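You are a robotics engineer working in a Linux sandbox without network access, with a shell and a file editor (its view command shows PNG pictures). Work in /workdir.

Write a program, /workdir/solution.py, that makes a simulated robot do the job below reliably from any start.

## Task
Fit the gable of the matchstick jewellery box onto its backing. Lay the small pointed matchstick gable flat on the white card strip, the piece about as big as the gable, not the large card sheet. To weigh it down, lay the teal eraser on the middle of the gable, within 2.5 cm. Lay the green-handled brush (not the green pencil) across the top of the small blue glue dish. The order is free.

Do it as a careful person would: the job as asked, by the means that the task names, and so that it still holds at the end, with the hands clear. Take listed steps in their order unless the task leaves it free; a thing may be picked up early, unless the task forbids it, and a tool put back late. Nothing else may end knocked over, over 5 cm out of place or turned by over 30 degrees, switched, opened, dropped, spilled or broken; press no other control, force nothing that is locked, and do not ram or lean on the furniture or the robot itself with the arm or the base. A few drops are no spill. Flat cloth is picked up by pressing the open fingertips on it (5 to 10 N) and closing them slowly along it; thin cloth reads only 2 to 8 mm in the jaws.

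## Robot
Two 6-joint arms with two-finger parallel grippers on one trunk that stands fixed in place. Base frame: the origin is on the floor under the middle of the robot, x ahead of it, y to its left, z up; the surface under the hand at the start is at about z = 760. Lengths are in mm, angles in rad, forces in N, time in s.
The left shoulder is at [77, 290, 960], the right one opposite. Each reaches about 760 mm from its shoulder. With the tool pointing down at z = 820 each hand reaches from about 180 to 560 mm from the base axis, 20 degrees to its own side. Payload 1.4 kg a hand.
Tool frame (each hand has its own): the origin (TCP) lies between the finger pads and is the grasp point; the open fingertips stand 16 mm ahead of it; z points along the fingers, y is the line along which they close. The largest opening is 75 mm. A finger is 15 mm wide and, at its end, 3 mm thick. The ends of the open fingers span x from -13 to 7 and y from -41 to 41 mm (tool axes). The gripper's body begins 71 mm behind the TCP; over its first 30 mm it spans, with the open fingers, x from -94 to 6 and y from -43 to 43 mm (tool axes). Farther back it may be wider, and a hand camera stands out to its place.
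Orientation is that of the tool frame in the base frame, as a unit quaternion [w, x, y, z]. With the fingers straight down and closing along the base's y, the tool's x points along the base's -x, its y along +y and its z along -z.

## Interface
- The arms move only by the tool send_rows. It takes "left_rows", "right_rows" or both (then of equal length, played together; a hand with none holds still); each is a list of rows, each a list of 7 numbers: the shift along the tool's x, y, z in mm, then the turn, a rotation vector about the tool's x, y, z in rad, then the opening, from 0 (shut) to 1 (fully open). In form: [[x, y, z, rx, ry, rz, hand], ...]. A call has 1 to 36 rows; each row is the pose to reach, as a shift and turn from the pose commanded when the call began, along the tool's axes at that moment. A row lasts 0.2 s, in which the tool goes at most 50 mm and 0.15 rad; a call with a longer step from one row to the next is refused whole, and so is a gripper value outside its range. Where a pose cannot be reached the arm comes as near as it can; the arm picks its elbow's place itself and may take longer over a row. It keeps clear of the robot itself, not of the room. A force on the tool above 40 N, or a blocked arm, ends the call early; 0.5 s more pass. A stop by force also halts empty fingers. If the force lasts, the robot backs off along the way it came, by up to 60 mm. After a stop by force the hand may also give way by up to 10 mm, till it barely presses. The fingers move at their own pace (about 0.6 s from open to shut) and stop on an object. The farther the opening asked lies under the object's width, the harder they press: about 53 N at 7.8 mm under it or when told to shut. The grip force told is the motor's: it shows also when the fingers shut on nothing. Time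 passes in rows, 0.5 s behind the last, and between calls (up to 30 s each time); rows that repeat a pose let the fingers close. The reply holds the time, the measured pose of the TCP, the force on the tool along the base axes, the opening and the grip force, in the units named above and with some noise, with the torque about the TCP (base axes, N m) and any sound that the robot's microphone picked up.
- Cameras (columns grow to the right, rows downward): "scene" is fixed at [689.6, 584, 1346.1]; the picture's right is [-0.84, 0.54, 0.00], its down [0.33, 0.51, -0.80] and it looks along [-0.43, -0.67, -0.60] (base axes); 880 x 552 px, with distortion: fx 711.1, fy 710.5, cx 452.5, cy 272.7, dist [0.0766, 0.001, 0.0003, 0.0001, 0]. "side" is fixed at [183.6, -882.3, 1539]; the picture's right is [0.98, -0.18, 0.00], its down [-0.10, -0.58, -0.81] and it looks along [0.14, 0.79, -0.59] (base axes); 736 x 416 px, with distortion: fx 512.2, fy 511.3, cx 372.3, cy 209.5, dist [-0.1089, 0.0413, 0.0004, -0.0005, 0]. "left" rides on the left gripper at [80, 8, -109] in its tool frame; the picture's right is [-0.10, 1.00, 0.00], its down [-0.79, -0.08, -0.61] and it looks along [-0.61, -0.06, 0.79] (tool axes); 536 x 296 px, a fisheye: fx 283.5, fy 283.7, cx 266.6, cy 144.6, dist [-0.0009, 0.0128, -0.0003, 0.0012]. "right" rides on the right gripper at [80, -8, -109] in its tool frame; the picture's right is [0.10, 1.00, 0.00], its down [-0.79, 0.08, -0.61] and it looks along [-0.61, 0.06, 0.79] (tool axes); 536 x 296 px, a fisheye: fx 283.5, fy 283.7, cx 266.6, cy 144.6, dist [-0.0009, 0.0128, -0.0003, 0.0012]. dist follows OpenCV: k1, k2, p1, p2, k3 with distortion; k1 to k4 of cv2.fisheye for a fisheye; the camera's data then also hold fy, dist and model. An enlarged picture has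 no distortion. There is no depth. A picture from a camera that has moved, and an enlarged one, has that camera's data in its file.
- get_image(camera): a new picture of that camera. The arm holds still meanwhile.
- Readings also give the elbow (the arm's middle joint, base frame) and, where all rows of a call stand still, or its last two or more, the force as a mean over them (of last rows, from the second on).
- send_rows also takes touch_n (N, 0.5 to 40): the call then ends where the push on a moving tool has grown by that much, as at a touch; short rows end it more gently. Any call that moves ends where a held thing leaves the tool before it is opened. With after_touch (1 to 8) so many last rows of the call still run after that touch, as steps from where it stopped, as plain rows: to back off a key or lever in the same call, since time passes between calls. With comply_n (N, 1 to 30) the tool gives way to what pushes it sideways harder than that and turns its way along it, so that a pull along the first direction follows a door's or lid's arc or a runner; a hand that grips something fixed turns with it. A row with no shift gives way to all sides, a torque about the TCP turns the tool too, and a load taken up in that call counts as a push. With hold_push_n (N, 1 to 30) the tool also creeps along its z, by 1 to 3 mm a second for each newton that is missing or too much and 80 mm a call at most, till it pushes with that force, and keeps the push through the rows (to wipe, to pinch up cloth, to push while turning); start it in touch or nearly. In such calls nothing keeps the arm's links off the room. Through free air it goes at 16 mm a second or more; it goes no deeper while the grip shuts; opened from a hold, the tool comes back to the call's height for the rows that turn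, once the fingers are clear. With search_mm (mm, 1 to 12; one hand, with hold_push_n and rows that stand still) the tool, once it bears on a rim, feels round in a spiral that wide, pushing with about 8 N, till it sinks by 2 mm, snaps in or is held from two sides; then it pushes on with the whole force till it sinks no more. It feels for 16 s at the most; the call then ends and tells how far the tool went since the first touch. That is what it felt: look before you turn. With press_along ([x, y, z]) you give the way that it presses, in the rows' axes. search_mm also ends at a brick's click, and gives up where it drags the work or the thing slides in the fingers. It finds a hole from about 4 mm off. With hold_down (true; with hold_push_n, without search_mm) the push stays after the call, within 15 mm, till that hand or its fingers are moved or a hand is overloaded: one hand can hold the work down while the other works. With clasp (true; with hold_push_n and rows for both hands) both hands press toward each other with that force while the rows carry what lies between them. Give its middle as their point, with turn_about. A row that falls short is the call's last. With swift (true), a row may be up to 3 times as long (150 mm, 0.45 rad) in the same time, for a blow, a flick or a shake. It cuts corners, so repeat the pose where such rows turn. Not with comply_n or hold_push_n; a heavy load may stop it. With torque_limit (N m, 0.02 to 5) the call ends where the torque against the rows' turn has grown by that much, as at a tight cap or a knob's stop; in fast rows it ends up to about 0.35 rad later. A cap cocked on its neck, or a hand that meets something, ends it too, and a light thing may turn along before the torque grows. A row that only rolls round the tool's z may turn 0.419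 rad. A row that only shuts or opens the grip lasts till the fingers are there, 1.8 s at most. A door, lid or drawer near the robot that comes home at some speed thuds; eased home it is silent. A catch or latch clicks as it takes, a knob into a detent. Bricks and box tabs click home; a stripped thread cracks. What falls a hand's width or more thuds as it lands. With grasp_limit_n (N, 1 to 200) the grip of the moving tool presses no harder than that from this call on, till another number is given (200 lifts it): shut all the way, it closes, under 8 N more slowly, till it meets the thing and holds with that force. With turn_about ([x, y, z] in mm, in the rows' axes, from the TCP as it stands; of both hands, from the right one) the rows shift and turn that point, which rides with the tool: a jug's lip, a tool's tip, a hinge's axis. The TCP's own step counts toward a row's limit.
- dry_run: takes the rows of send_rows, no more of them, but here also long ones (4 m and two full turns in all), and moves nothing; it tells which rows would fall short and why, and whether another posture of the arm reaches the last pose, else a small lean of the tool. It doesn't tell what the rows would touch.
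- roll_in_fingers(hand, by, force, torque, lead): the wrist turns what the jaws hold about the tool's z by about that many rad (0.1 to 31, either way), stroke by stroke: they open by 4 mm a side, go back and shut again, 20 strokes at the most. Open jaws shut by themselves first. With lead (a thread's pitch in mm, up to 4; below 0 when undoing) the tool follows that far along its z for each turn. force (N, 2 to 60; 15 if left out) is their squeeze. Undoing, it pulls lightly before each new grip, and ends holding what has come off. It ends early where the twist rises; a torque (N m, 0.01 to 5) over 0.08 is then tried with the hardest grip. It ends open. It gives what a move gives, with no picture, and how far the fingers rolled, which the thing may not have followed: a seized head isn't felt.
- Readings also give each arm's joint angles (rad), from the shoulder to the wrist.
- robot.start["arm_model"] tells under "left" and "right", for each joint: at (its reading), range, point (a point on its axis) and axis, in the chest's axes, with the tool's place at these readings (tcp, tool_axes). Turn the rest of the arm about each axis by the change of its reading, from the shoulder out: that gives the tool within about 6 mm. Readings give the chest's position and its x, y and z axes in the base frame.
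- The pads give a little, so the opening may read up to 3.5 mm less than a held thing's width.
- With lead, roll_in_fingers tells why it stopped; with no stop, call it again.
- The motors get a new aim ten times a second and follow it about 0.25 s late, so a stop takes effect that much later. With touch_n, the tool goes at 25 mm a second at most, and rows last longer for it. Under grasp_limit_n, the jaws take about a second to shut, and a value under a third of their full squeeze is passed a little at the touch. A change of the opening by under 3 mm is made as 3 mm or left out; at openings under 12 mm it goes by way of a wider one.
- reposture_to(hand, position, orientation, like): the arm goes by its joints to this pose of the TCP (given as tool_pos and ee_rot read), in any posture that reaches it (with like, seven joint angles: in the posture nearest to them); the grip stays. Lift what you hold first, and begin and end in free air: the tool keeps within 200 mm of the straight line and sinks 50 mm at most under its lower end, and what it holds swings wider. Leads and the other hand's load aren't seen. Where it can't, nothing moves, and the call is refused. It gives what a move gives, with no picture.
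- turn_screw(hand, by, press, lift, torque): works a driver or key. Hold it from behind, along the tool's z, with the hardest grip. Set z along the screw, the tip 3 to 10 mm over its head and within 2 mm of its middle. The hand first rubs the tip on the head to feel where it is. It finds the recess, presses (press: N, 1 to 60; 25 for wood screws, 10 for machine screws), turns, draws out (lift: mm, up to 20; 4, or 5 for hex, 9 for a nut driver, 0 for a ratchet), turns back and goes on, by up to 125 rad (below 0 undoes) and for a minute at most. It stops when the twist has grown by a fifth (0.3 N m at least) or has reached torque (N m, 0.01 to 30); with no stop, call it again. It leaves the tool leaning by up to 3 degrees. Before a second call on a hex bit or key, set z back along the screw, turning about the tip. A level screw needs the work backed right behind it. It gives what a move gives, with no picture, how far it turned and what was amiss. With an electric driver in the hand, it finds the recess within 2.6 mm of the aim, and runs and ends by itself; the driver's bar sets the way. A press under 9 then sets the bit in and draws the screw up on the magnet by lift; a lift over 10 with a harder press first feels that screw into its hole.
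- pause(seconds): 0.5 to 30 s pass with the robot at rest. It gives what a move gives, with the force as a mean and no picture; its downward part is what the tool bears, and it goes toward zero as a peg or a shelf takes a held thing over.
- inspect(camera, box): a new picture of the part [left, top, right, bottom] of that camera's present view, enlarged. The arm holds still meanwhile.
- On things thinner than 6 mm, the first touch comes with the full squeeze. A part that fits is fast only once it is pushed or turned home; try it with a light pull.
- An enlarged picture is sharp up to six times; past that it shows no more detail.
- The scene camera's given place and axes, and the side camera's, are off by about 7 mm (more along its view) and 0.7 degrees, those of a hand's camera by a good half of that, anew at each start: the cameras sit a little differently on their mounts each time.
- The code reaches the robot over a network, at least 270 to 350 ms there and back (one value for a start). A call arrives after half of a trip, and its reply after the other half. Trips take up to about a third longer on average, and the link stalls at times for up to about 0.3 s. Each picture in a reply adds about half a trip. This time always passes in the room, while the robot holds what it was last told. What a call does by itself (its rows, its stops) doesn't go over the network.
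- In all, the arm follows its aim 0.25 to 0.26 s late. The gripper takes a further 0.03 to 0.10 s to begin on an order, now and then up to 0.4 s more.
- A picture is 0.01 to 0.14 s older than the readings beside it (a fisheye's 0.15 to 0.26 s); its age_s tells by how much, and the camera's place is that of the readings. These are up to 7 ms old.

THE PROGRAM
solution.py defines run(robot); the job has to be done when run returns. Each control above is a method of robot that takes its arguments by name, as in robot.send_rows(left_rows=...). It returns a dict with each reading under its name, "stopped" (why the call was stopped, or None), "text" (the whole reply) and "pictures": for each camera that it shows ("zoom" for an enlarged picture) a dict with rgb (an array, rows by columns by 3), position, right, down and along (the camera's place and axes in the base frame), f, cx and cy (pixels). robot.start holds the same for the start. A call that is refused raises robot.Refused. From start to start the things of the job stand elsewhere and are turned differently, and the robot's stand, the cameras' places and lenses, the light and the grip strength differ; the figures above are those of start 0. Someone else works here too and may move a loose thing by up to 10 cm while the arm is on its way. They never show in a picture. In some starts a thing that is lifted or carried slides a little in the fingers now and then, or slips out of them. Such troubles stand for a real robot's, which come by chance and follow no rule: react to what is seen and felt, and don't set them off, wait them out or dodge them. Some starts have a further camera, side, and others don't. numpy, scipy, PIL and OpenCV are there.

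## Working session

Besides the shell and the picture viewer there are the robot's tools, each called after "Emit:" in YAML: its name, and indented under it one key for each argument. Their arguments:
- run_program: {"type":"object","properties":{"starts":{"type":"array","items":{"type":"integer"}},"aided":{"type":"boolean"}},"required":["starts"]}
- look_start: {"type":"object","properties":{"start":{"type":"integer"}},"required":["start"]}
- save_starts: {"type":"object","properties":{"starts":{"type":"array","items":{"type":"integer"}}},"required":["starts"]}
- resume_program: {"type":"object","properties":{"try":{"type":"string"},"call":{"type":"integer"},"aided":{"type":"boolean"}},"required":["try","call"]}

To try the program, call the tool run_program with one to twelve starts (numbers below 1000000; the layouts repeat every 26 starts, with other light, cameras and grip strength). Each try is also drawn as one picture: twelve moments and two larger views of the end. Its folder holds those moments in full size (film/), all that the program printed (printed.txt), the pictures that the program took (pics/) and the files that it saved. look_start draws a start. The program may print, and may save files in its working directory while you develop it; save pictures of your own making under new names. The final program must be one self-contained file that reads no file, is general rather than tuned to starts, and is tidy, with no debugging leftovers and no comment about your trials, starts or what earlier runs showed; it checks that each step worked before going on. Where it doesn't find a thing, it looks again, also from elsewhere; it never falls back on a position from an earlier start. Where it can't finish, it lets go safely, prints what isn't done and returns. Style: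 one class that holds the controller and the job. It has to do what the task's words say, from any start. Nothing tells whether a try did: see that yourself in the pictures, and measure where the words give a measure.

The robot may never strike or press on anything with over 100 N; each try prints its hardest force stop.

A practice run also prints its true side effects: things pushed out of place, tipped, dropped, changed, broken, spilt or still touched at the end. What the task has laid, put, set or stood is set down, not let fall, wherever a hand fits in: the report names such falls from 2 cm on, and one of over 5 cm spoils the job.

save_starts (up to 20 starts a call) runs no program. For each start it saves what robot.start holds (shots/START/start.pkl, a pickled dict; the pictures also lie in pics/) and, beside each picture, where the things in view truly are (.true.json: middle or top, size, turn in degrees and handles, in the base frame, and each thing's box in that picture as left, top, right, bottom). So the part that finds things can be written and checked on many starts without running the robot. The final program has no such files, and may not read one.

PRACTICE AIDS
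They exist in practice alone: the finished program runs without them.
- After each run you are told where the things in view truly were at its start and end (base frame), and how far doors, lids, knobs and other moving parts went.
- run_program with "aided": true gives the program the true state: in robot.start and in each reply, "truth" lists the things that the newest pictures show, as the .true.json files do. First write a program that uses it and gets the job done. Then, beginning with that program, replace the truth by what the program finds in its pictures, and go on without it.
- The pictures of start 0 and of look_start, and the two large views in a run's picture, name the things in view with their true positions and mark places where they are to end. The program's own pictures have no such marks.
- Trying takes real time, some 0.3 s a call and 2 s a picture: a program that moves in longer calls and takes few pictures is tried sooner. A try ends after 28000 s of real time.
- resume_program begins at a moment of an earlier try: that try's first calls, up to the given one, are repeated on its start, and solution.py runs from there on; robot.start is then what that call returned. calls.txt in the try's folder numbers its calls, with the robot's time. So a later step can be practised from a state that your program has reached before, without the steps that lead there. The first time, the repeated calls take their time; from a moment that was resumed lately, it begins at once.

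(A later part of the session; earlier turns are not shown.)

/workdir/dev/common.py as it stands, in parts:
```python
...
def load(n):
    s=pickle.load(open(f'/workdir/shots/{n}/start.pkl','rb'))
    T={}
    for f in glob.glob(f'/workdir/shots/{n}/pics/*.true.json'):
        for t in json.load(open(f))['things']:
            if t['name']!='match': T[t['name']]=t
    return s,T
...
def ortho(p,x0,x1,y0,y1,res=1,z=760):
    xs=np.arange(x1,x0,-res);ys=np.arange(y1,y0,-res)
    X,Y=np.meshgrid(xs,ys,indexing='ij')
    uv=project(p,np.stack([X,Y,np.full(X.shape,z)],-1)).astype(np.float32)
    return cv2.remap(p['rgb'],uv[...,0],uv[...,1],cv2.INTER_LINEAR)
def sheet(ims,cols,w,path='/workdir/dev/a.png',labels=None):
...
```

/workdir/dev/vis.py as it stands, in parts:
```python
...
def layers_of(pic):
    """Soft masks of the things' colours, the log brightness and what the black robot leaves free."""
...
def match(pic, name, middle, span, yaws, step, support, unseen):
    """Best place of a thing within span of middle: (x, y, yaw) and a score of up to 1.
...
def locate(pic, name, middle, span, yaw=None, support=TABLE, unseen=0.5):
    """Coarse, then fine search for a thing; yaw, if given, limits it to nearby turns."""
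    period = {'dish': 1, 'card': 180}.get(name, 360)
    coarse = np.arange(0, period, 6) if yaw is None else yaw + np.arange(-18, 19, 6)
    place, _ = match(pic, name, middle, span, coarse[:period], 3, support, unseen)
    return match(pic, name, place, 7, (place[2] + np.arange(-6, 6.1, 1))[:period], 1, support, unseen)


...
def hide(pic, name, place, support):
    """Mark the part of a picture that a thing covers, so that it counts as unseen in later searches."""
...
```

```bash
cd /workdir/dev; cat ctl.py
```

```text
def attitude(angles):
    """Tool axes for yaw, pitch (fingers leaning ahead) and roll in degrees; all zero points straight down."""
    yaw, pitch, roll = angles
    return Rotation.from_euler('ZYX', [yaw, -pitch, roll], degrees=True).as_matrix() @ DOWN


def wrap(angle, period=360):
    return (angle + period / 2) % period - period / 2


def shifted(place, offset):
    """The place (x, y, yaw) that lies at offset (along, across, turn) in the axes of place."""
    return np.asarray(place, float) + spin(place[2]) @ offset


def relative(place, other):
    """The offset that shifts place to other."""
    offset = spin(place[2]).T @ (np.asarray(other) - place)
    return np.r_[offset[:2], wrap(offset[2])]


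HANDS = ('left', 'right')
DOWN = np.diag([-1.0, 1, -1])
TIP = np.array([0.5, 0, 16])  # middle between the fingertips' ends, in the tool frame
JOINTS = [0, 1, 3, 4, 5, 6]
OPEN = 75
HOVER = TABLE + 65
WORK_AREA = ([440, 0], [270, 400])
GOES_ON = {'brush': 'dish', 'gable': 'card', 'eraser': 'gable'}
HEIGHT = {'card': 0.3, 'gable': 3.2, 'eraser': 12, 'brush': 8, 'dish': 27}
# at: where the tool may grip (along, across, turn); open, shut, release: openings asked; widths: read when
# it is held; above: fingertips over what it lies on; lean: cost of a degree of pitch.
GRIPS = {
    'gable': dict(at=[(5.8, 0.9, 90)], open=64, shut=40, release=75, widths=(44, 54), force=12, above=0, lean=2),
    'eraser': dict(at=[(0, 0, 0)], open=42, shut=0, release=52, widths=(8, 26), force=15, above=5.5, lean=0.7),
    'brush': dict(at=[(4, 0, 0), (-14, 0, 0), (26, 0, 0), (-30, 0, 0)], open=28, shut=0, release=34,
                  widths=(3, 11), force=20, above=0, lean=0.3),
}
PITCHES = (0, 10, -10, 20, -20, 30)
VIEW_AHEAD = 16
LIMIT = {'brush': 26, 'gable': 10, 'eraser': 16}
FOUND = {'gable': 0.7, 'card': 0.72, 'eraser': 0.55, 'brush': 0.48, 'dish': 0.55}
FOUND_NEARBY = 0.7


class Job:
    """Poses are arrays [x, y, z, yaw, pitch, roll] of the fingertips; places are [x, y, yaw] of things."""

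    def __init__(self, robot):
        self.robot = robot
        self.state = robot.start
        self.model = robot.start['arm_model']
        self.opening = dict.fromkeys(HANDS, OPEN)
        self.tilt = {hand: np.zeros(3) for hand in HANDS}
        self.sag = dict.fromkeys(HANDS, 0.0)
        self.mount = {}
        self.levelled = set()
        self.places = {}
        self.support = dict.fromkeys(SHAPES, TABLE)
        self.moves = 0

    # Arms

    def bearing(self, hand, point):
        axis = self.model[hand]['point'][0]
        return np.degrees(np.arctan2(point[1] - axis[1], point[0] - axis[0]))

    def skew(self, hand, point):
        """The turn from the tool's axes as they are read to the true ones."""
        return Rotation.from_rotvec(spin(self.bearing(hand, point)) @ self.tilt[hand]).as_matrix()

    def reading(self, hand):
        w, x, y, z = self.state[hand + '_ee_rot']
        return np.array(self.state[hand + '_tool_pos']), Rotation.from_quat([x, y, z, w]).as_matrix()

    def tool(self, hand):
        """Best knowledge of where the TCP and the tool's axes truly are."""
        tcp, axes = self.reading(hand)
        return tcp + [0, 0, self.sag[hand]], self.skew(hand, tcp) @ axes

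    def pose(self, hand):
        tcp, axes = self.tool(hand)
        angles = Rotation.from_matrix(axes @ DOWN).as_euler('ZYX', degrees=True) * [1, -1, 1]
        return self.unwound(hand, np.r_[tcp + axes @ TIP, angles])

    def unwound(self, hand, pose):
        """The same pose with its yaw within half a turn of the arm's bearing, as the wrist turns."""
        bearing = self.bearing(hand, pose)
        return np.r_[pose[:3], bearing + wrap(pose[3] - bearing), pose[4:]]

    def reading_at(self, hand, pose):
        axes = attitude(pose[3:])
        tcp = pose[:3] - axes @ TIP - [0, 0, self.sag[hand]]
        return tcp, self.skew(hand, tcp).T @ axes

    def margin(self, hand, pose):
        """How far (rad) the joints stay from their stops in a pose; negative where it is out of reach."""
        arm = self.model[hand]
        tcp, axes = self.reading_at(hand, pose)
        limits = np.array(arm['range'])[JOINTS]
        sense, bearing = np.sign(arm['axis'][0][2]), self.bearing(hand, pose)
        angles = np.array([sense * np.radians(bearing), 0.8, 1.3, 1.04, 1.57,
                           sense * np.radians(wrap(bearing - pose[3]))])
        for _ in range(14):
            turn, shift = np.eye(3), np.array(self.robot.start['chest position'])
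            hinges, points = [], []
            for joint, angle in zip(JOINTS, angles):
                hinge, point = np.array(arm['axis'][joint]), np.array(arm['point'][joint])
                hinges.append(turn @ hinge)
                points.append(turn @ point + shift)
                step = cv2.Rodrigues(hinge * (angle - arm['at'][joint]))[0]
                shift, turn = shift + turn @ (point - step @ point), turn @ step
            reached = turn @ arm['tcp'] + shift
            error = np.r_[(tcp - reached) / 200, cv2.Rodrigues(axes @ arm['tool_axes'] @ turn.T)[0].ravel()]
            if np.linalg.norm(error) < 3e-3:
                return min(*(angles - limits[:, 0]), *(limits[:, 1] - angles), (angles[2] - 0.25) / 3)
            jacobian = np.c_[np.cross(hinges, reached - points) / 200, hinges].T
            change = np.linalg.solve(jacobian.T @ jacobian + 1e-4 * np.eye(6), jacobian.T @ error)
            angles += change * min(1, 0.4 / abs(change).max())
        return -1.0

    def move(self, hand, goal, pace=30, hold=1, **options):
        """One straight move at pace mm a row. It also makes up for the lag that the readings show."""
        start = self.pose(hand)
        way = self.unwound(hand, goal) - start
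        count = int(max(np.linalg.norm(way[:3]), 4.5 * np.linalg.norm(way[3:])) / pace) + 1
        if count > 12:
            reply = self.move(hand, start + way * 10 / count, pace * 1.01, 0, **options)
            return reply if reply['stopped'] else self.move(hand, goal, pace, hold, **options)
        tcp, axes = self.reading(hand)
        rows = []
        for share in np.arange(1, count + 1) / count:
            to, turned = self.reading_at(hand, start + way * share)
            rows.append([*axes.T @ (to - tcp), *Rotation.from_matrix(axes.T @ turned).as_rotvec()])
        return self.send(hand, rows + rows[-1:] * hold, **options)

    def send(self, hand, rows, **options):
        rows = [[*map(float, row), self.opening[hand] / OPEN] for row in rows]
        self.state = self.robot.send_rows(**{hand + '_rows': rows}, **options)
        return self.state

    def settle(self, hand, goal, within=1.5, pace=30):
        """Move until the soft joints have truly brought the hand to the goal."""
        for _ in range(6):
            self.move(hand, goal, pace)
            miss = self.unwound(hand, goal) - self.pose(hand)
            if np.linalg.norm(miss[:3]) < within and np.all(abs(miss[3:]) < within * np.array([1, 0.5, 0.25])):
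                break
        return miss

    def park(self, hand):
        pose = self.pose(hand)
        goal = np.array([300, 340 if hand == 'left' else -340, TABLE + 175, 0, 0, 0])
        if np.linalg.norm(pose[:3] - goal[:3]) > 30:
            self.rise(hand)
            self.move(hand, goal)

    # Cameras

    def picture(self, camera, box=None):
        """A new picture, or an enlarged part; that of a hand's camera is given its true place."""
        if box is None:
            pic = self.robot.get_image(camera=camera)['pictures'][camera]
        else:
            pic = self.robot.inspect(camera=camera, box=[int(edge) for edge in box])['pictures']['zoom']
        if camera not in self.mount:
            return pic
        (read_tcp, read_axes), (tcp, axes) = self.reading(camera), self.tool(camera)
        shift, turn = self.mount[camera]
        true = {name: axes @ turn @ read_axes.T @ pic[name] for name in ('right', 'down', 'along')}
        return dict(pic, position=tcp + axes @ (read_axes.T @ (pic['position'] - read_tcp) + shift), **true)

    def calibrate(self, hand):
        """Find how the camera truly sits on the hand from where it shows the open fingertips."""
        ends = np.array([[5.5, side * (OPEN / 2 + 1.8), 14.9] for side in (-1, 1)])
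        sightings = []
        for attempt in range(5):
            pic = self.picture(hand, [170, 50, 370, 180])
            tcp, axes = self.reading(hand)
            lens = {name: axes.T @ pic[name] for name in ('right', 'down', 'along')}
            lens = dict(pic, position=axes.T @ (pic['position'] - tcp), **lens)
            expected = project(lens, ends)
            scale = np.linalg.norm(expected[1] - expected[0]) / np.linalg.norm(ends[1] - ends[0])
            tips = np.array([fingertip(pic, pixel, scale) for pixel in expected])
            agreeing = [other for other in sightings if abs(other - tips).max() < 0.4 * scale]
            if agreeing:
                tips = (tips + agreeing[0]) / 2
                break
            sightings.append(tips)
            if attempt == 0:
                self.park(hand)
            else:
                self.move(hand, self.pose(hand) + [10, 0, 0, 12 if hand == 'left' else -12, 0, 0])
        else:
            tips = np.median(sightings, 0)
        sight = ends.mean(0) - lens['position']

        def mount(error):
            return error[:3], Rotation.from_rotvec(sight / np.linalg.norm(sight) * error[3] / 100).as_matrix()

        def misfit(error):
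            shift, turn = mount(error)
            return (project(lens, (ends - lens['position'] - shift) @ turn + lens['position']) - tips).ravel()

        self.mount[hand] = mount(least_squares(misfit, np.zeros(4)).x)

    def level(self, hand, pic):
        """Measure the gable, found in pic, closely. As it lies flat, it shows the hand's true lean and height."""
        place = self.places['gable']
        pixels = project(pic, ring(50, TABLE) + [*place[:2], 0])
        middle, half = pixels.mean(0), np.ptp(pixels, axis=0).max() / 2
        size = np.array(pic['rgb'].shape[1::-1])
        middle = np.clip(middle, half, size - half)
        position, axes, misfit, seen = fit_gable(self.picture(hand, [*middle - half, *middle + half]), place)
        lean = np.cross(axes[:, 2], [0, 0, 1])
        self.note('level', hand, misfit=misfit, seen=seen, lean=np.degrees(lean[:2]), z=position[2] - TABLE - 1.6)
        if misfit > 0.17 or seen < 0.9 or np.linalg.norm(lean) > np.radians(10):
            return False
        tcp = self.tool(hand)[0]
        upright = Rotation.from_rotvec(lean).as_matrix()
        position, axes = tcp + upright @ (position - tcp), upright @ axes
        self.tilt[hand] += spin(self.bearing(hand, tcp)).T @ lean
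        self.sag[hand] += TABLE + 1.6 - position[2]
        self.places['gable'] = np.r_[position[:2], np.degrees(np.arctan2(axes[1, 0], axes[0, 0]))]
        self.levelled.add(hand)
        return True

    def spot(self, pic, name, span, steady=False):
        """Look for a thing within span of its last place and note where it is.

        With steady it is taken to be turned much as it was, and a small part of it in view will do.
        """
        last = self.places[name]
        place, score = locate(pic, name, last, span, last[2] if steady else None, self.support[name],
                              0.1 if steady else 0.3)
        self.note('spot', name, span, score=score, by=relative(last, place))
        found = score > FOUND[name] * (FOUND_NEARBY if steady else 1)
        if found:
            self.places[name] = place
        return found

    def distance(self, name, other):
        return np.linalg.norm(self.places[name][:2] - self.places[other][:2])

    def fixed_views(self):
        return (self.picture(camera) for camera in ('scene', 'side') if camera in self.robot.start['pictures'])

    def all_views(self):
        """Pictures of the work area, from the fixed cameras first and then from both hands."""
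        for hand in HANDS:
            self.park(hand)
        yield from self.fixed_views()
        for hand, side in zip(HANDS, (1, -1)):
            self.opening[hand] = OPEN
            for x, y, pitch in ((360, 150, 0), (440, 150, 25), (250, 150, 0), (380, 20, 10)):
                self.move(hand, np.array([x, side * y, TABLE + 130, 0, pitch, 0]))
                yield self.picture(hand)
            self.park(hand)

    def find(self, names, views, not_at=None):
        """Search the whole work area for things; not_at is a place where a close look showed none."""
        missing = list(names)
        for pic in views:
            for name in list(missing):
                place, score = locate(pic, name, *WORK_AREA)
                self.note('find', name, score=score, place=place)
                refuted = not_at is not None and np.linalg.norm(place[:2] - not_at[:2]) < 30
                if score > FOUND[name] and (pic.get('model') == 'fisheye' or not refuted):
                    self.places[name], self.support[name] = place, TABLE
                    missing.remove(name)
            if not missing:
                break
        return missing

    def find_again(self, name):
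        if self.find([name], self.all_views(), self.places.get(name)):
            raise RuntimeError(f'cannot see the {name}')

    def overlook(self, hand, point):
        """A picture of a point on the table from this hand, held as nearly over it as the arm reaches."""
        yaw = self.bearing(hand, point)
        for back, pitch in ((0, 0), (0, 15), (30, 15), (30, 30), (70, 30), (120, 30), (200, 30)):
            pose = np.r_[shifted([*point[:2], yaw], [-back, 0, 0])[:2], HOVER + 15, yaw, pitch, 0]
            if self.margin(hand, pose) > 0.1:
                break
        self.hover(hand, pose)
        return self.picture(hand)

    # Planning

    def clearance(self, points, names):
        """Least distance from points to these things, seen from above."""
        shapes = [outline(name, self.places[name]).astype(np.float32) for name in names if name in self.places]
        return min((-cv2.pointPolygonTest(shape, (float(x), float(y)), True)
                    for shape in shapes for x, y in points), default=1e3)

    def goals(self, name):
        """Places where a thing would lie right, each with a cost, and the height it would lie at."""
        under = GOES_ON[name]
        place, top = self.places[under], self.support[under] + HEIGHT[under]
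        if name == 'brush':
            goals = [np.r_[place[:2], yaw] for yaw in range(0, 360, 15)]
            gaps = [self.clearance(outline(name, goal), ['card', 'gable', 'eraser']) for goal in goals]
            return [(0.4 * max(0, 90 - gap), goal, top) for goal, gap in zip(goals, gaps)]
        if name == 'eraser':
            return [(0.4 * abs(wrap(turn - 90, 180)), shifted(place, [0, 0, turn]), top)
                    for turn in range(0, 360, 30)]
        goals = [(abs(along), shifted(place, [along, 0, turn]))
< truncated lines 311-361 >
...       if self.clearance(fingers, ['dish']) > 0:
                picks.append((abs(pitch) * kind['lean'] + 15 * rank + 8 * crowding, plan))
        best, lowest = None, np.inf
        for pick_cost, plan in sorted(picks, key=lambda pick: pick[0]):
            if pick_cost >= lowest:
                break
            hand = plan['hand']
            low, high = (self.unwound(hand, self.grip_pose(plan, start, z)) for z in (TABLE, HOVER))
            pick_margin = self.least_margin(hand, [high, low])
            for goal_cost, goal, top in sorted(goals, key=lambda goal: goal[0]):
                turn = self.unwound(hand, self.grip_pose(plan, goal, top))[3] - low[3]
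                cost = pick_cost + goal_cost + 0.03 * abs(turn)
                if pick_margin < 0.03 or cost >= lowest:
                    continue
                margin = min(pick_margin + 0.05, self.delivery_margin(plan, start, goal, top))
                cost += 120 * max(0, 0.25 - margin)
                if margin > 0.03 and cost < lowest:
                    best, lowest = dict(plan, goal=goal, top=top, cost=cost), cost
        return best

    def choose(self, name, aside):
        """A plan that lays a thing on its goal, or first on a spare place from where that is in reach."""
        start = self.places[name]
        if aside:
            plan = self.plan(name, start, self.spare_places(name))
        else:
            plan = self.plan(name, start, self.goals(name))
            if plan:
                return dict(plan, final=True)
            spare = self.spare_places(name)
            while plan := self.plan(name, start, spare):
                if self.plan(name, plan['goal'], self.goals(name)):
                    break
                spare = [place for place in spare if place[1] is not plan['goal']]
        if plan is None:
            raise RuntimeError(f'no arm can move the {name} to its place')
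        return dict(plan, final=False)

    # Handling

    def hover(self, hand, pose):
        """Bring the empty hand to a pose above the things, with the other one out of the way."""
        self.park(HANDS[1 - HANDS.index(hand)])
        self.rise(hand)
        self.opening[hand] = OPEN
        self.settle(hand, pose, 5)

    def rise(self, hand):
        pose = self.pose(hand)
        if pose[2] < HOVER - 15:
            self.settle(hand, np.r_[pose[:2], HOVER, pose[3:]], 12)

    def bear(self, hand, pose, depth=20):
        """Lower the hand to a pose and on, by about depth at most, until it bears on something.

        Gives how far under the pose that was. The push is taken back, so that opening drags nothing.
        """
        self.move(hand, pose, pace=3, touch_n=15)
        down = self.tool(hand)[1].T @ [0, 0, -1]
        for push in range(5):
            before = self.pose(hand)[2]
            self.send(hand, [[0] * 6] * 4, hold_push_n=4, press_along=down.tolist())
            sunk = pose[2] - self.pose(hand)[2]
            self.note('bear', before=before - pose[2], now=-sunk, force=self.state[hand + '_wrist_force'][2])
            if sunk > depth or push and before - self.pose(hand)[2] < 1:
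                break
        self.send(hand, [[*-4 * down, 0, 0, 0]] * 2)
        return sunk

    def fingers(self, hand, opening, **options):
        self.opening[hand] = opening
        self.send(hand, [[0] * 6] * 6, **options)

    def check_held(self, hand, name):
        low, high = GRIPS[name]['widths']
        if not low < self.state[hand + '_opening'] < high:
            raise RuntimeError(f'the {name} is not in the fingers')

    def approach(self, name, aside):
        """Hover over a thing and see it there; plan anew for as long as it is found somewhere else."""
        for _ in range(6):
            plan = self.choose(name, aside)
            self.note('plan', name, plan['hand'], **{k: v for k, v in plan.items() if k != 'hand'})
            hand, planned = plan['hand'], self.places[name]
            if hand not in self.levelled and name != 'gable' and 'gable' in self.places:
                pic = self.overlook(hand, self.places['gable'])
                if self.spot(pic, 'gable', 130):
                    self.level(hand, pic)
            self.hover(hand, self.grip_pose(plan, planned, HOVER))
            pic = self.picture(hand)
            if not self.spot(pic, name, 130):
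                self.find_again(name)
                continue
            if name == 'gable':
                self.level(hand, pic)
            change = relative(planned, self.places[name])
            if np.linalg.norm(change[:2]) < 15 and abs(change[2]) < 10:
                return plan
        raise RuntimeError(f'cannot get over the {name}')

    def pick(self, name, plan):
        """Come down on a thing in stages, looking at each, and grip it."""
        hand, kind, support = plan['hand'], GRIPS[name], self.support[name]
        self.settle(hand, self.grip_pose(plan, self.places[name], support + 30), 3)
        pic = self.picture(hand)
        if not self.spot(pic, name, 25, steady=True):
            raise RuntimeError(f'the {name} is no longer under the hand')
        if name == 'gable':
            self.level(hand, pic)
        self.opening[hand] = kind['open']
        for _ in range(3):
            aimed = self.places[name]
            self.settle(hand, self.grip_pose(plan, aimed, support + HEIGHT[name] + 8))
            if not self.spot(self.picture(hand), name, 15, steady=True):
                raise RuntimeError(f'the {name} is no longer under the hand')
            change = relative(aimed, self.places[name])
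            if np.linalg.norm(change[:2]) < 3.5 and abs(change[2]) < 3.5:
                break
        pose = self.grip_pose(plan, self.places[name], support + kind['above'])
        if kind['above']:
            self.settle(hand, pose, pace=3)
        else:
            self.sag[hand] += np.clip(self.bear(hand, pose) - 1, -3, 10)
        self.fingers(hand, kind['shut'], grasp_limit_n=kind['force'])
        self.note('grip', opening=self.state[hand + '_opening'], z=self.pose(hand)[2] - support)
        self.check_held(hand, name)

    def carry_height(self, name, plan, goal, top):
        """As low as clears everything on the way."""
        hand = plan['hand']
        begin, end = self.pose(hand), self.unwound(hand, self.grip_pose(plan, goal, top))
        path = [self.held_place(plan, pose) for pose in np.linspace(begin, end, 12)]
        points = np.concatenate([outline(name, place) for place in path])
        tops = [self.support[other] + HEIGHT[other] for other in self.places
                if other != name and self.clearance(points, [other]) < 35]
        return max([TABLE + 12, top, *tops]) + 12

    @staticmethod
    def held_place(plan, pose):
        """Where the held thing is when the hand is at a pose."""
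        grip = Job.grip_pose(plan, np.zeros(3), 0)[[0, 1, 3]]
        return shifted(pose[[0, 1, 3]], relative(grip, np.zeros(3)))

    def carry(self, name, plan, goal, top, ahead=False):
        """Lift the held thing and bring it over a goal, or to the viewpoint of it; gives its height."""
        hand, above = plan['hand'], GRIPS[name]['above']
        height = self.carry_height(name, plan, goal, top)
        end = self.grip_pose(plan, goal, height + above)
        pose = self.pose(hand)
        if pose[2] < end[2] - 4:
            self.settle(hand, np.r_[pose[:2], end[2], pose[3:]], 4, pace=10)
            self.check_held(hand, name)
        self.settle(hand, self.viewpoint(end) if ahead else end, 3, pace=15)
        self.check_held(hand, name)
        return height

    def see_held(self, pic, name, plan):
        """Note how the thing now sits in the fingers and mask it in the picture."""
        pose = self.pose(plan['hand'])
        level = self.grip_pose(plan, np.zeros(3), GRIPS[name]['above'])[2]
        place, support = self.held_place(plan, pose), pose[2] - level
        if name != 'brush':
            seen, score = locate(pic, name, place, 15, place[2], support, unseen=0.1)
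            self.note('held', name, score=score, by=relative(place, seen))
            if score > FOUND[name] * FOUND_NEARBY:
                plan['grip'] = relative(seen, shifted(place, plan['grip']))
                place = seen
        hide(pic, name, place, support)

    def deliver(self, name, plan):
        """Bring the held thing just over what it goes on, wherever that is now; False if that can't be done."""
        hand, under = plan['hand'], GOES_ON[name]
        lowered = 0
        for _ in range(8):
            self.carry(name, plan, plan['goal'], plan['top'], ahead=True)
            expected = self.places[under]
            pic = self.picture(hand)
            self.see_held(pic, name, plan)
            near = self.spot(pic, under, 25, steady=True)
            if not near and not self.spot(pic, under, 130) and self.find([under], self.fixed_views(), expected):
                return False
            if not self.ready_for(name):
                return False
            here = self.held_place(plan, self.pose(hand))
            goals = [(cost + 0.2 * abs(wrap(goal[2] - here[2])), goal, top) for cost, goal, top in self.goals(name)
                     if self.delivery_margin(plan, here, goal, top) > 0.02]
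            if not goals:
                return False
            _, plan['goal'], plan['top'] = min(goals, key=lambda goal: goal[0])
            if near and np.linalg.norm(self.places[under][:2] - expected[:2]) < 6:
                self.lower(name, plan)
                expected, lowered = self.places[under], lowered + 1
                pic = self.picture(hand)
                self.see_held(pic, name, plan)
                still = self.spot(pic, under, 15, steady=True)
                if lowered > 2 or still and np.linalg.norm(self.places[under][:2] - expected[:2]) < 7:
                    return True
        return False

    def lower(self, name, plan):
        self.carry(name, plan, plan['goal'], plan['top'])
        self.settle(plan['hand'], self.grip_pose(plan, plan['goal'], plan['top'] + GRIPS[name]['above'] + 8), 2, 10)
        self.check_held(plan['hand'], name)

    def set_down(self, name, plan):
        """Lower the held thing until it rests on its goal, and let go."""
        hand, kind = plan['hand'], GRIPS[name]
        sunk = self.bear(hand, self.grip_pose(plan, plan['goal'], plan['top'] + kind['above']), depth=8)
        if name == 'gable':
            self.sag[hand] += np.clip(sunk - 1, -5, 5)
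        self.fingers(hand, kind['release'])
        self.places[name], self.support[name] = plan['goal'], plan['top']
        self.rise(hand)

    def transfer(self, name, aside=False):
        """Move a thing onto its goal or, if asked or if that is out of one arm's reach, to a spare place."""
        plan = self.approach(name, aside)
        origin = dict(goal=self.places[name], top=self.support[name])
        self.pick(name, plan)
        self.moves += 1
        if not plan['final']:
            self.lower(name, plan)
        elif not self.deliver(name, plan):
            plan.update(origin)
            self.lower(name, plan)
            self.set_down(name, plan)
            self.find([GOES_ON[name]], self.all_views())
            return
        self.set_down(name, plan)

    def let_go(self):
        """Set down whatever a hand still holds, open and draw back."""
        for hand in HANDS:
            if self.opening[hand] < OPEN:
                if self.state[hand + '_opening'] > self.opening[hand] + 2.5:
                    self.bear(hand, self.pose(hand), depth=45)
                self.fingers(hand, min(OPEN, self.state[hand + '_opening'] + 22))
            self.rise(hand)
            self.opening[hand] = OPEN

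    # The job

    def ready_for(self, name):
        """The eraser has to wait while the gable is off the card."""
        return name != 'eraser' or 'card' in self.places and self.distance('gable', 'card') < 45

    def lies_right(self, name):
        """Look from above whether a thing lies on its goal."""
        under = GOES_ON[name]
        if self.distance(name, under) > 60:
            self.support[name] = TABLE
            return False
        point = self.places[under]
        hand = min(HANDS, key=lambda hand: np.linalg.norm(point[:2] - self.model[hand]['point'][0][:2]))
        pic = self.overlook(hand, point)
        if name == 'gable' and 'eraser' in self.places and self.distance('eraser', 'gable') < 70:
            if self.spot(pic, 'eraser', 45):
                hide(pic, 'eraser', self.places['eraser'], self.support['eraser'])
        self.support[name] = self.support[under] + HEIGHT[under]
        seen = self.spot(pic, name, 45, steady=True) or self.spot(pic, name, 60)
        if seen:
            hide(pic, name, self.places[name], self.support[name])
            if not self.spot(pic, under, 45, steady=True) and not self.spot(pic, under, 130):
                if self.find([under], self.all_views()):
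                    return under == 'card'
            self.note('check', name, offset=relative(self.places[under], self.places[name]))
            if self.distance(name, under) < LIMIT[name]:
                return True
        if not seen or name == 'brush' or self.clearance([self.places[name][:2]], [under]) > 0:
            self.support[name] = TABLE
        return False

    def eraser_in_the_way(self):
        gaps = [self.clearance(outline('gable', goal), ['eraser']) for _, goal, _ in self.goals('gable')]
        return max(gaps) < 2 or self.clearance(outline('gable', self.places['gable']), ['eraser']) < 0

    def ensure(self, name):
        """Lay a thing on its goal unless it is seen to lie there; tells whether it does in the end."""
        for tries_left in range(7, -1, -1):
            try:
                for needed in (name, GOES_ON[name]):
                    if needed not in self.places:
                        self.find_again(needed)
                if not self.ready_for(name):
                    return False
                if self.lies_right(name):
                    return True
                if tries_left and name == 'gable' and self.eraser_in_the_way():
                    self.transfer('eraser', aside=True)
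                if tries_left:
                    self.transfer(name)
            except (RuntimeError, self.robot.Refused) as trouble:
                print(f'{name}: {trouble}')
                self.let_go()
                self.find([name], self.all_views())
        return False

    def run(self):
        for hand in HANDS:
            self.calibrate(hand)
        self.find(SHAPES, self.all_views())
        for _ in range(4):
            moves = self.moves
            done = {name: self.ensure(name) for name in GOES_ON}
            if self.moves == moves:
                break
        for hand in HANDS:
            self.park(hand)
        for name, under in GOES_ON.items():
            print(f'{"Done" if done[name] else "NOT done"}: the {name} on the {under}.')
```

```bash
cd /workdir/dev; cat dbg.py build.sh pv.py common.py; ls /workdir /workdir/runs 2>/dev/null | head -50
```

```text
import pickle,sys,io,traceback
np.set_printoptions(suppress=True,precision=1,linewidth=200)
class Dbg(Job):
    lines=[]; pics=[]; short=[]
    def note(s,*a,**k):
        t=' '.join([f"{s.state['clock']:.0f}",f'p{len(s.pics)-1}',*map(str,a),*[f'{n}={np.round(np.asarray(v,float),2)}' for n,v in k.items()]]); s.lines.append(t)
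    def send(s,hand,rows,**o):
        r=super().send(hand,rows,**o)
        if r['stopped']: s.note('STOP',r['stopped'][:110])
        for k in r:
            if 'out of reach' in k: s.note('SHORT',hand,pose=s.pose(hand))
        if 'sound' in r: s.note('SOUND',r['sound'])
        return r
    def settle(s,hand,goal,within=1.5,pace=30):
        m=super().settle(hand,goal,within,pace)
        if np.linalg.norm(m[:3])>within+1: s.note('UNSETTLED',miss=m)
        return m
    def move(s,hand,goal,pace=30,hold=1,**o):
        r=super().move(hand,goal,pace,hold,**o)
        if hold: s.short.append(f"{s.state['clock']:.0f} {hand[0]} z{goal[2]-TABLE:.0f} miss {s.pose(hand)-s.unwound(hand,goal)} F {np.array(s.state[hand+'_wrist_force'])} q {(np.array(s.state[hand+'_joint angles'])[JOINTS]*1000).astype(int)}")
        return r
    def picture(s,c,box=None):
        p=super().picture(c,box); s.pics.append({k:v for k,v in p.items() if k!='layers'}); return p
def run(robot):
    j=Dbg(robot)
    import builtins
    globals()['print']=lambda *a:(j.note('PRINT',*a),builtins.print(*a) if not str(a[0]).startswith('Done') else 0)
    try: j.run()
    except Exception: builtins.print(traceback.format_exc()[-500:])
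    open('moves.txt','w').write('\n'.join(j.short)+'\n'); open('notes.txt','w').write('\n'.join(j.lines)+'\n'); pickle.dump(j.pics,open('pics.pkl','wb'))
cd /workdir/dev; cat vis.py ctl.py dbg.py > ../solution.py; python -m pyflakes ../solution.py 2>/dev/null; python -m py_compile ../solution.py
import sys,pickle,glob
from common import sheet
d=sorted(glob.glob(f'/workdir/runs/*{sys.argv[1]}'))[-1]; P=pickle.load(open(d+'/pics.pkl','rb')); I=[int(a) for a in sys.argv[2:]]
sheet([P[i]['rgb'] for i in I],3,536,labels=I)
import pickle,json,glob,os,numpy as np,cv2
def load(n):
    s=pickle.load(open(f'/workdir/shots/{n}/start.pkl','rb'))
    T={}
    for f in glob.glob(f'/workdir/shots/{n}/pics/*.true.json'):
        for t in json.load(open(f))['things']:
            if t['name']!='match': T[t['name']]=t
    return s,T
def project(p,P):
    d=np.asarray(P,float)-p['position']
    x=d@p['right'];y=d@p['down'];z=d@p['along']
    fy=p.get('fy',p['f']); k=p.get('dist'); m=p.get('model')
    if m=='fisheye':
        r=np.hypot(x,y);th=np.arctan2(r,z);t2=th*th
        s=th*(1+t2*(k[0]+t2*(k[1]+t2*(k[2]+t2*k[3]))))/np.maximum(r,1e-9)
        a,b=x*s,y*s
    else:
        a,b=x/z,y/z
        if k is not None:
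            r2=a*a+b*b;g=1+r2*(k[0]+r2*(k[1]+r2*k[4]))
            a,b=a*g+2*k[2]*a*b+k[3]*(r2+2*a*a),b*g+k[2]*(r2+2*b*b)+2*k[3]*a*b
    return np.stack([p['cx']+p['f']*a,p['cy']+fy*b],-1)
def ortho(p,x0,x1,y0,y1,res=1,z=760):
    xs=np.arange(x1,x0,-res);ys=np.arange(y1,y0,-res)
    X,Y=np.meshgrid(xs,ys,indexing='ij')
    uv=project(p,np.stack([X,Y,np.full(X.shape,z)],-1)).astype(np.float32)
    return cv2.remap(p['rgb'],uv[...,0],uv[...,1],cv2.INTER_LINEAR)
def sheet(ims,cols,w,path='/workdir/dev/a.png',labels=None):
    out=[]
    for i,im in enumerate(ims):
        if im.ndim==2: im=np.dstack([im]*3)
        im=cv2.resize(im,(w,int(round(im.shape[0]*w/im.shape[1]))),interpolation=cv2.INTER_AREA if im.shape[1]>w else cv2.INTER_CUBIC).copy()
        if labels is not None: cv2.putText(im,str(labels[i]),(4,16),0,0.5,(255,0,255),1)
        out.append(im)
    rows=[]
    for i in range(0,len(out),cols):
        r=out[i:i+cols];h=max(a.shape[0] for a in r)
        row=np.zeros((h,w*cols,3),np.uint8)
        for j,a in enumerate(r): row[:a.shape[0],j*w:j*w+w]=a
        rows.append(row)
    cv2.imwrite(path,np.vstack(rows)[...,::-1])
/workdir:
__pycache__
dev
pics
runs
shots
solution.py
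start0

/workdir/runs:
003_start0
004_start0
004_start25
004_start6
005_start12
005_start6
006_start15
006_start24
006_start6
006_start9
007_start0
007_start4
008_start0
008_start1
008_start9
009_start0
009_start1
009_start11
010_start0
011_start11
```

```bash
cd /workdir/dev; sed -n 305,365p ctl.py
```

```text
            gaps = [self.clearance(outline(name, goal), ['card', 'gable', 'eraser']) for goal in goals]
            return [(0.4 * max(0, 90 - gap), goal, top) for goal, gap in zip(goals, gaps)]
        if name == 'eraser':
            return [(0.4 * abs(wrap(turn - 90, 180)), shifted(place, [0, 0, turn]), top)
                    for turn in range(0, 360, 30)]
        goals = [(abs(along), shifted(place, [along, 0, turn]))
                 for along in (0, 3, -3, 6, -6) for turn in (90, -90)]
        return [(cost + 4 * max(0, 7 - self.clearance(outline(name, goal), ['eraser'])), goal, top)
                for cost, goal in goals]

    def spare_places(self, name):
        """Free places on the table in the reach of both arms."""
        others = [other for other in SHAPES if other != name]
        places = [np.array(place, float)
                  for place in product((350, 400), range(-120, 241, 60), range(0, 360, 45))]
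        return [(0.1 * abs(place[1] + 20), place, TABLE) for place in places
                if 310 < outline(name, place)[:, 0].min() and outline(name, place)[:, 0].max() < 480
                and self.clearance(outline(name, place), others) > 30]

    @staticmethod
    def grip_pose(plan, place, z):
        """Pose with the lowest corner of the fingers at height z, at the planned grip of a thing in that place."""
        pitch = np.radians(plan['pitch'])
        x, y, yaw = shifted(shifted(place, plan['grip']), [5 * np.sin(pitch) * 1.5, 0, 0])
        return np.array([x, y, z + 6 * abs(np.sin(pitch)), yaw, plan['pitch'], 0])

    def least_margin(self, hand, poses):
        least = 1.0
        for pose in poses:
            least = min(least, self.margin(hand, pose))
            if least < 0.03:
                break
        return least

    def delivery_margin(self, plan, start, goal, top):
        """Least joint margin in carrying a thing from start to goal and setting it down there."""
        hand = plan['hand']
        begin, end = (self.unwound(hand, self.grip_pose(plan, place, top + 20)) for place in (start, goal))
        return self.least_margin(hand, [self.viewpoint(end), np.r_[end[:2], top + 45, end[3:]],
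                                        *np.linspace(begin, end, 5)[1:-1]])

    @staticmethod
    def viewpoint(pose):
        """A little ahead of a pose: from there the camera sees past a held thing onto its goal."""
        return np.r_[shifted(pose[[0, 1, 3]], [VIEW_AHEAD, 0, 0])[:2], pose[2:]]

    def plan(self, name, start, goals):
        """The best hand, grip, lean and goal for moving a thing, or None if no arm reaches."""
        kind = GRIPS[name]
        others = [other for other in SHAPES if other not in (name, 'card') and HEIGHT[other] > kind['above']]
        picks = []
        for hand, (rank, at), flip, pitch in product(HANDS, enumerate(kind['at']), (0, 180), PITCHES):
            plan = dict(hand=hand, grip=np.add(at, [0, 0, flip]), pitch=pitch)
            fingers = [shifted(shifted(start, plan['grip']), [x, side * (kind['open'] / 2 + 2), 0])[:2]
                       for x in (-6, 0, 12) for side in (1, -1)]
            crowding = max(0, 5 - self.clearance(fingers, others))
            if self.clearance(fingers, ['dish']) > 0:
                picks.append((abs(pitch) * kind['lean'] + 15 * rank + 8 * crowding, plan))
        best, lowest = None, np.inf
        for pick_cost, plan in sorted(picks, key=lambda pick: pick[0]):
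            if pick_cost >= lowest:
```

```bash
cd /workdir/runs/011_start11; cat notes.txt | cut -c1-150; cd /workdir/dev; python pv.py 011_start11 17 18 19 20 21 22 23 41 42
```

```text
7 p4 find gable score=0.86 place=[286. -33. 344.]
7 p4 find card score=0.75 place=[411.  98.   6.]
7 p4 find eraser score=0.84 place=[465. 107. 271.]
7 p4 find brush score=0.7 place=[ 331. -159.  144.]
7 p4 find dish score=0.84 place=[ 523. -125.   -6.]
7 p4 plan brush right grip=[4. 0. 0.] pitch=0.0 goal=[ 523. -125.  120.] top=787.0 cost=3.96 final=1.0
13 p5 spot gable 130 score=0.89 by=[-2.5  1.4  4. ]
13 p6 level right misfit=0.08 seen=1.0 lean=[0.7 1.1] z=2.54
19 p7 spot brush 130 score=0.77 by=[ 2.8 -0.4  4. ]
23 p8 spot brush 25 score=0.83 by=[ 3.3 -1.5  0. ]
25 p9 spot brush 15 score=0.81 by=[12.2 -0.6  0. ]
31 p10 spot brush 15 score=0.81 by=[-12.5  -0.7   0. ]
34 p11 spot brush 15 score=0.81 by=[12.   1.6  0. ]
39 p11 bear before=1.39 now=0.89 force=6.8
41 p11 bear before=0.89 now=0.89 force=6.9
46 p11 grip opening=7.2 z=-1.0
54 p12 spot dish 25 score=0.78 by=[  0.5   5.1 -24. ]
57 p13 spot dish 15 score=0.76 by=[  0.   0. -24.]
61 p13 bear before=2.0 now=-1.3 force=3.8
63 p13 bear before=-1.3 now=-1.7 force=5.1
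75 p14 spot brush 45 score=0.79 by=[-16.7   5.    0. ]
75 p14 spot dish 45 score=0.75 by=[  2.9  -4.6 -24. ]
75 p14 check brush offset=[  13.     3.4 -162. ]
75 p14 plan gable left grip=[  5.8   0.9 270. ] pitch=0.0 goal=[411.  98.  96.] top=760.3 cost=5.58 final=1.0
84 p15 spot gable 130 score=0.89 by=[-11.8  -6.7  -3.6]
84 p16 level left misfit=0.09 seen=1.0 lean=[ 0.6 -4. ] z=3.01
88 p17 spot gable 25 score=0.91 by=[-1.2  0.7  0. ]
88 p18 level left misfit=0.1 seen=1.0 lean=[ 0.2 -0.2] z=0.51
91 p19 spot gable 15 score=0.91 by=[-0.6  1.9  1. ]
96 p19 bear before=0.46 now=-0.74 force=4.9
97 p19 bear before=-0.74 now=-0.94 force=6.4
102 p19 grip opening=49.6 z=-1.1
116 p20 held gable score=0.91 by=[-0.8  2.1  1. ]
116 p20 spot card 25 score=0.83 by=[-15.6   4.7   0. ]
121 p21 held gable score=0.91 by=[ 0.9 -1.1 -1. ]
121 p21 spot card 25 score=0.85 by=[ 2.8 -2.3  0. ]
128 p22 held gable score=0.91 by=[0. 0. 1.]
128 p22 spot card 15 score=0.52 by=[0.3 3.  6. ]
132 p22 bear before=3.0 now=-1.2 force=5.0
134 p22 bear before=-1.2 now=-1.3 force=5.9
146 p23 spot eraser 45 score=0.83 by=[ -2.2 -11.    0. ]
146 p23 spot gable 45 score=0.89 by=[-1.4 -3.9  1. ]
146 p23 spot card 45 score=0.46 by=[ 3.6 21.7 -3. ]
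146 p23 spot card 130 score=0.42 by=[ 3.6 21.7 -2. ]
150 p24 find card score=0.52 place=[ 535. -370.  174.]
150 p25 find card score=0.59 place=[ 267. -161.   90.]
154 p26 find card score=0.37 place=[487. -46. 127.]
157 p27 find card score=0.44 place=[621. 286.  95.]
160 p28 find card score=0.54 place=[ 259. -167.   89.]
163 p29 find card score=0.6 place=[ 557. -380.    0.]
170 p30 find card score=0.32 place=[ 553. -188.  119.]
172 p31 find card score=0.59 place=[ 576. -375.    0.]
176 p32 find card score=0.63 place=[244. 132.  92.]
179 p33 find card score=0.59 place=[ 579. -367.    6.]
188 p34 spot eraser 45 score=0.85 by=[-2. -2. -2.]
188 p34 spot gable 45 score=0.89 by=[0. 0. 0.]
188 p34 check eraser offset=[  6.8 -51.2 172. ]
188 p34 plan eraser left grip=[0. 0. 0.] pitch=0.0 goal=[402.  98. 367.] top=763.5 cost=2.94 final=1.0
192 p35 spot eraser 130 score=0.83 by=[-2.1  4.   1. ]
195 p36 spot eraser 25 score=0.82 by=[-2. -0.  1.]
197 p37 spot eraser 15 score=0.81 by=[-1.  0.  0.]
205 p37 grip opening=21.4 z=1.91
220 p38 held eraser score=0.7 by=[ 5.  -0.6 -1. ]
220 p38 spot gable 25 score=0.83 by=[ 0.  0. -1.]
227 p39 held eraser score=0.74 by=[0.1 1.  0. ]
227 p39 spot gable 15 score=0.63 by=[0.1 1.  1. ]
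232 p39 bear before=0.3 now=-1.0 force=4.5
234 p39 bear before=-1.0 now=-1.1 force=5.7
244 p40 spot eraser 45 score=0.86 by=[ 3.  -0.3  0. ]
244 p40 spot gable 45 score=0.57 by=[-2.2 -1.7 -1. ]
244 p40 check eraser offset=[  1.8  -2.2 -90. ]
253 p41 spot brush 45 score=0.78 by=[1.9 1.2 1. ]
253 p41 spot dish 45 score=0.74 by=[ -2.4  -1.5 -24. ]
253 p41 check brush offset=[  11.5    8.6 -137. ]
261 p42 spot eraser 45 score=0.84 by=[-1.   0.1  0. ]
261 p42 spot gable 45 score=0.55 by=[ 0.1  1.  -1. ]
261 p42 spot card 45 score=0.4 by=[ 7.4 30.1 -9. ]
261 p42 spot card 130 score=0.4 by=[-14.1 -66.5  83. ]
265 p43 find card score=0.53 place=[ 537. -370.  174.]
265 p44 find card score=0.56 place=[ 268. -165.   90.]
269 p45 find card score=0.34 place=[485. -40. 126.]
271 p46 find card score=0.43 place=[621. 282.  95.]
274 p47 find card score=0.52 place=[ 259. -166.   88.]
278 p48 find card score=0.58 place=[ 545. -381.    3.]
284 p49 find card score=0.33 place=[ 554. -189.  122.]
287 p50 find card score=0.57 place=[ 567. -375.    0.]
290 p51 find card score=0.58 place=[244. 133.  93.]
293 p52 find card score=0.61 place=[ 578. -368.   10.]
302 p53 spot eraser 45 score=0.86 by=[ 1.  -0.1  0. ]
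302 p53 spot gable 45 score=0.58 by=[0. 0. 1.]
302 p53 check eraser offset=[  1.7  -3.2 -90. ]
306 p53 PRINT Done: the brush on the dish.
306 p53 PRINT Done: the gable on the card.
306 p53 PRINT Done: the eraser on the gable.
```

View /workdir/dev/a.png

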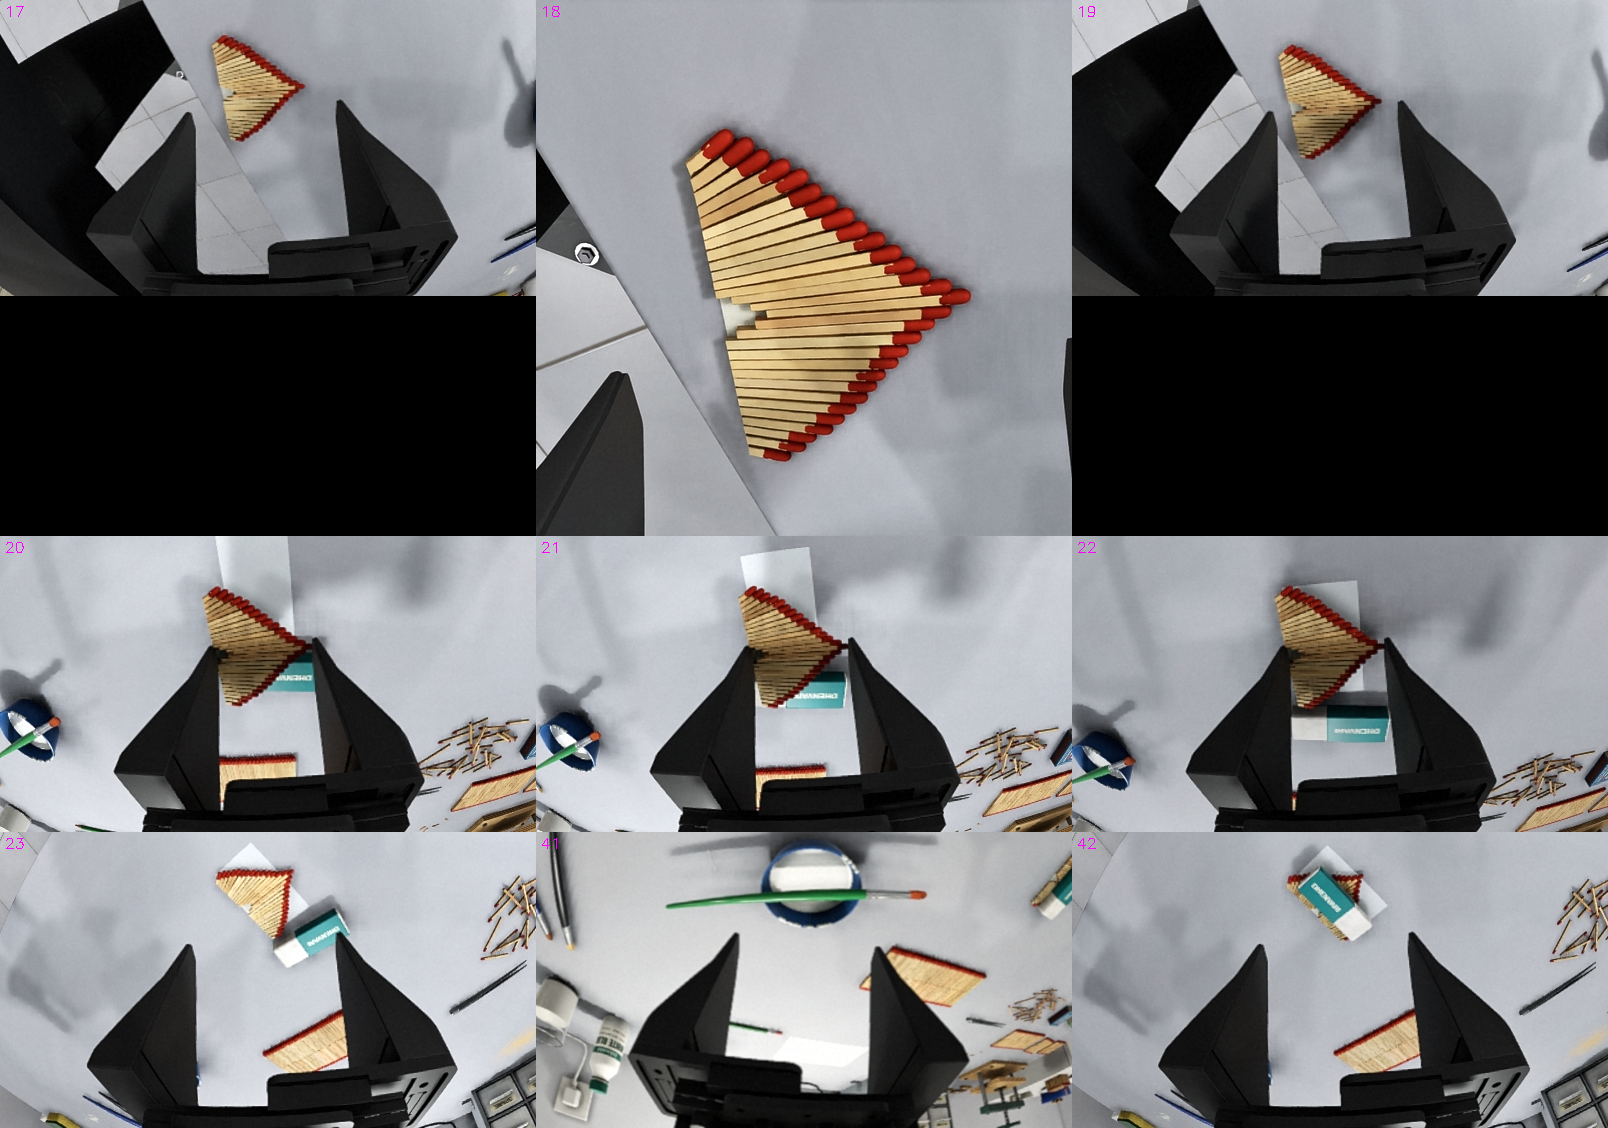

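```bash
cd /workdir/dev; cat > t1.py <<'E'
import pickle,numpy as np,cv2
from vis import *
from common import sheet,ortho
np.set_printoptions(suppress=True,precision=2)
P=pickle.load(open('/workdir/runs/011_start11/pics.pkl','rb'))
ims=[]
for i in (23,42):
    p=P[i]
    e,s=locate(p,'eraser',[430,100],60,None,760 if i==23 else 763.5); print(e,s); hide(p,'eraser',e,760 if i==23 else 763.5)
    g,s=locate(p,'gable',[400,100],45,96,760.3,0.1); print(g,s); hide(p,'gable',g,760.3)
    c,s=locate(p,'card',g,45,6,760,0.1); print(c,s)
    print(match(p,'card',g,10,np.arange(0,14),1,760,0.1))
    L=layers_of(p)
    for k in ('rgb','grey','pale'):
        im=p['rgb'] if k=='rgb' else np.uint8(np.clip(L[k]*255 if k=='grey' else (L[k]-4.9)*400,0,255))
        ims.append(ortho(dict(p,rgb=im),340,480,30,170,0.4))
sheet(ims,3,400)
E
python t1.py
```

```text
[454. 109. 272.] 0.8067311644554138
[402.  98.  97.] 0.8928539752960205
[397. 124.   9.] 0.46360915899276733
(array([400., 100.,   6.]), 0.8066812753677368)
[405.  98.   6.] 0.8166592121124268
[402.  96.  96.] 0.5594685077667236
[359. 131. -10.] 0.3973313570022583
(array([402., 105.,   9.]), 0.8388223648071289)
```

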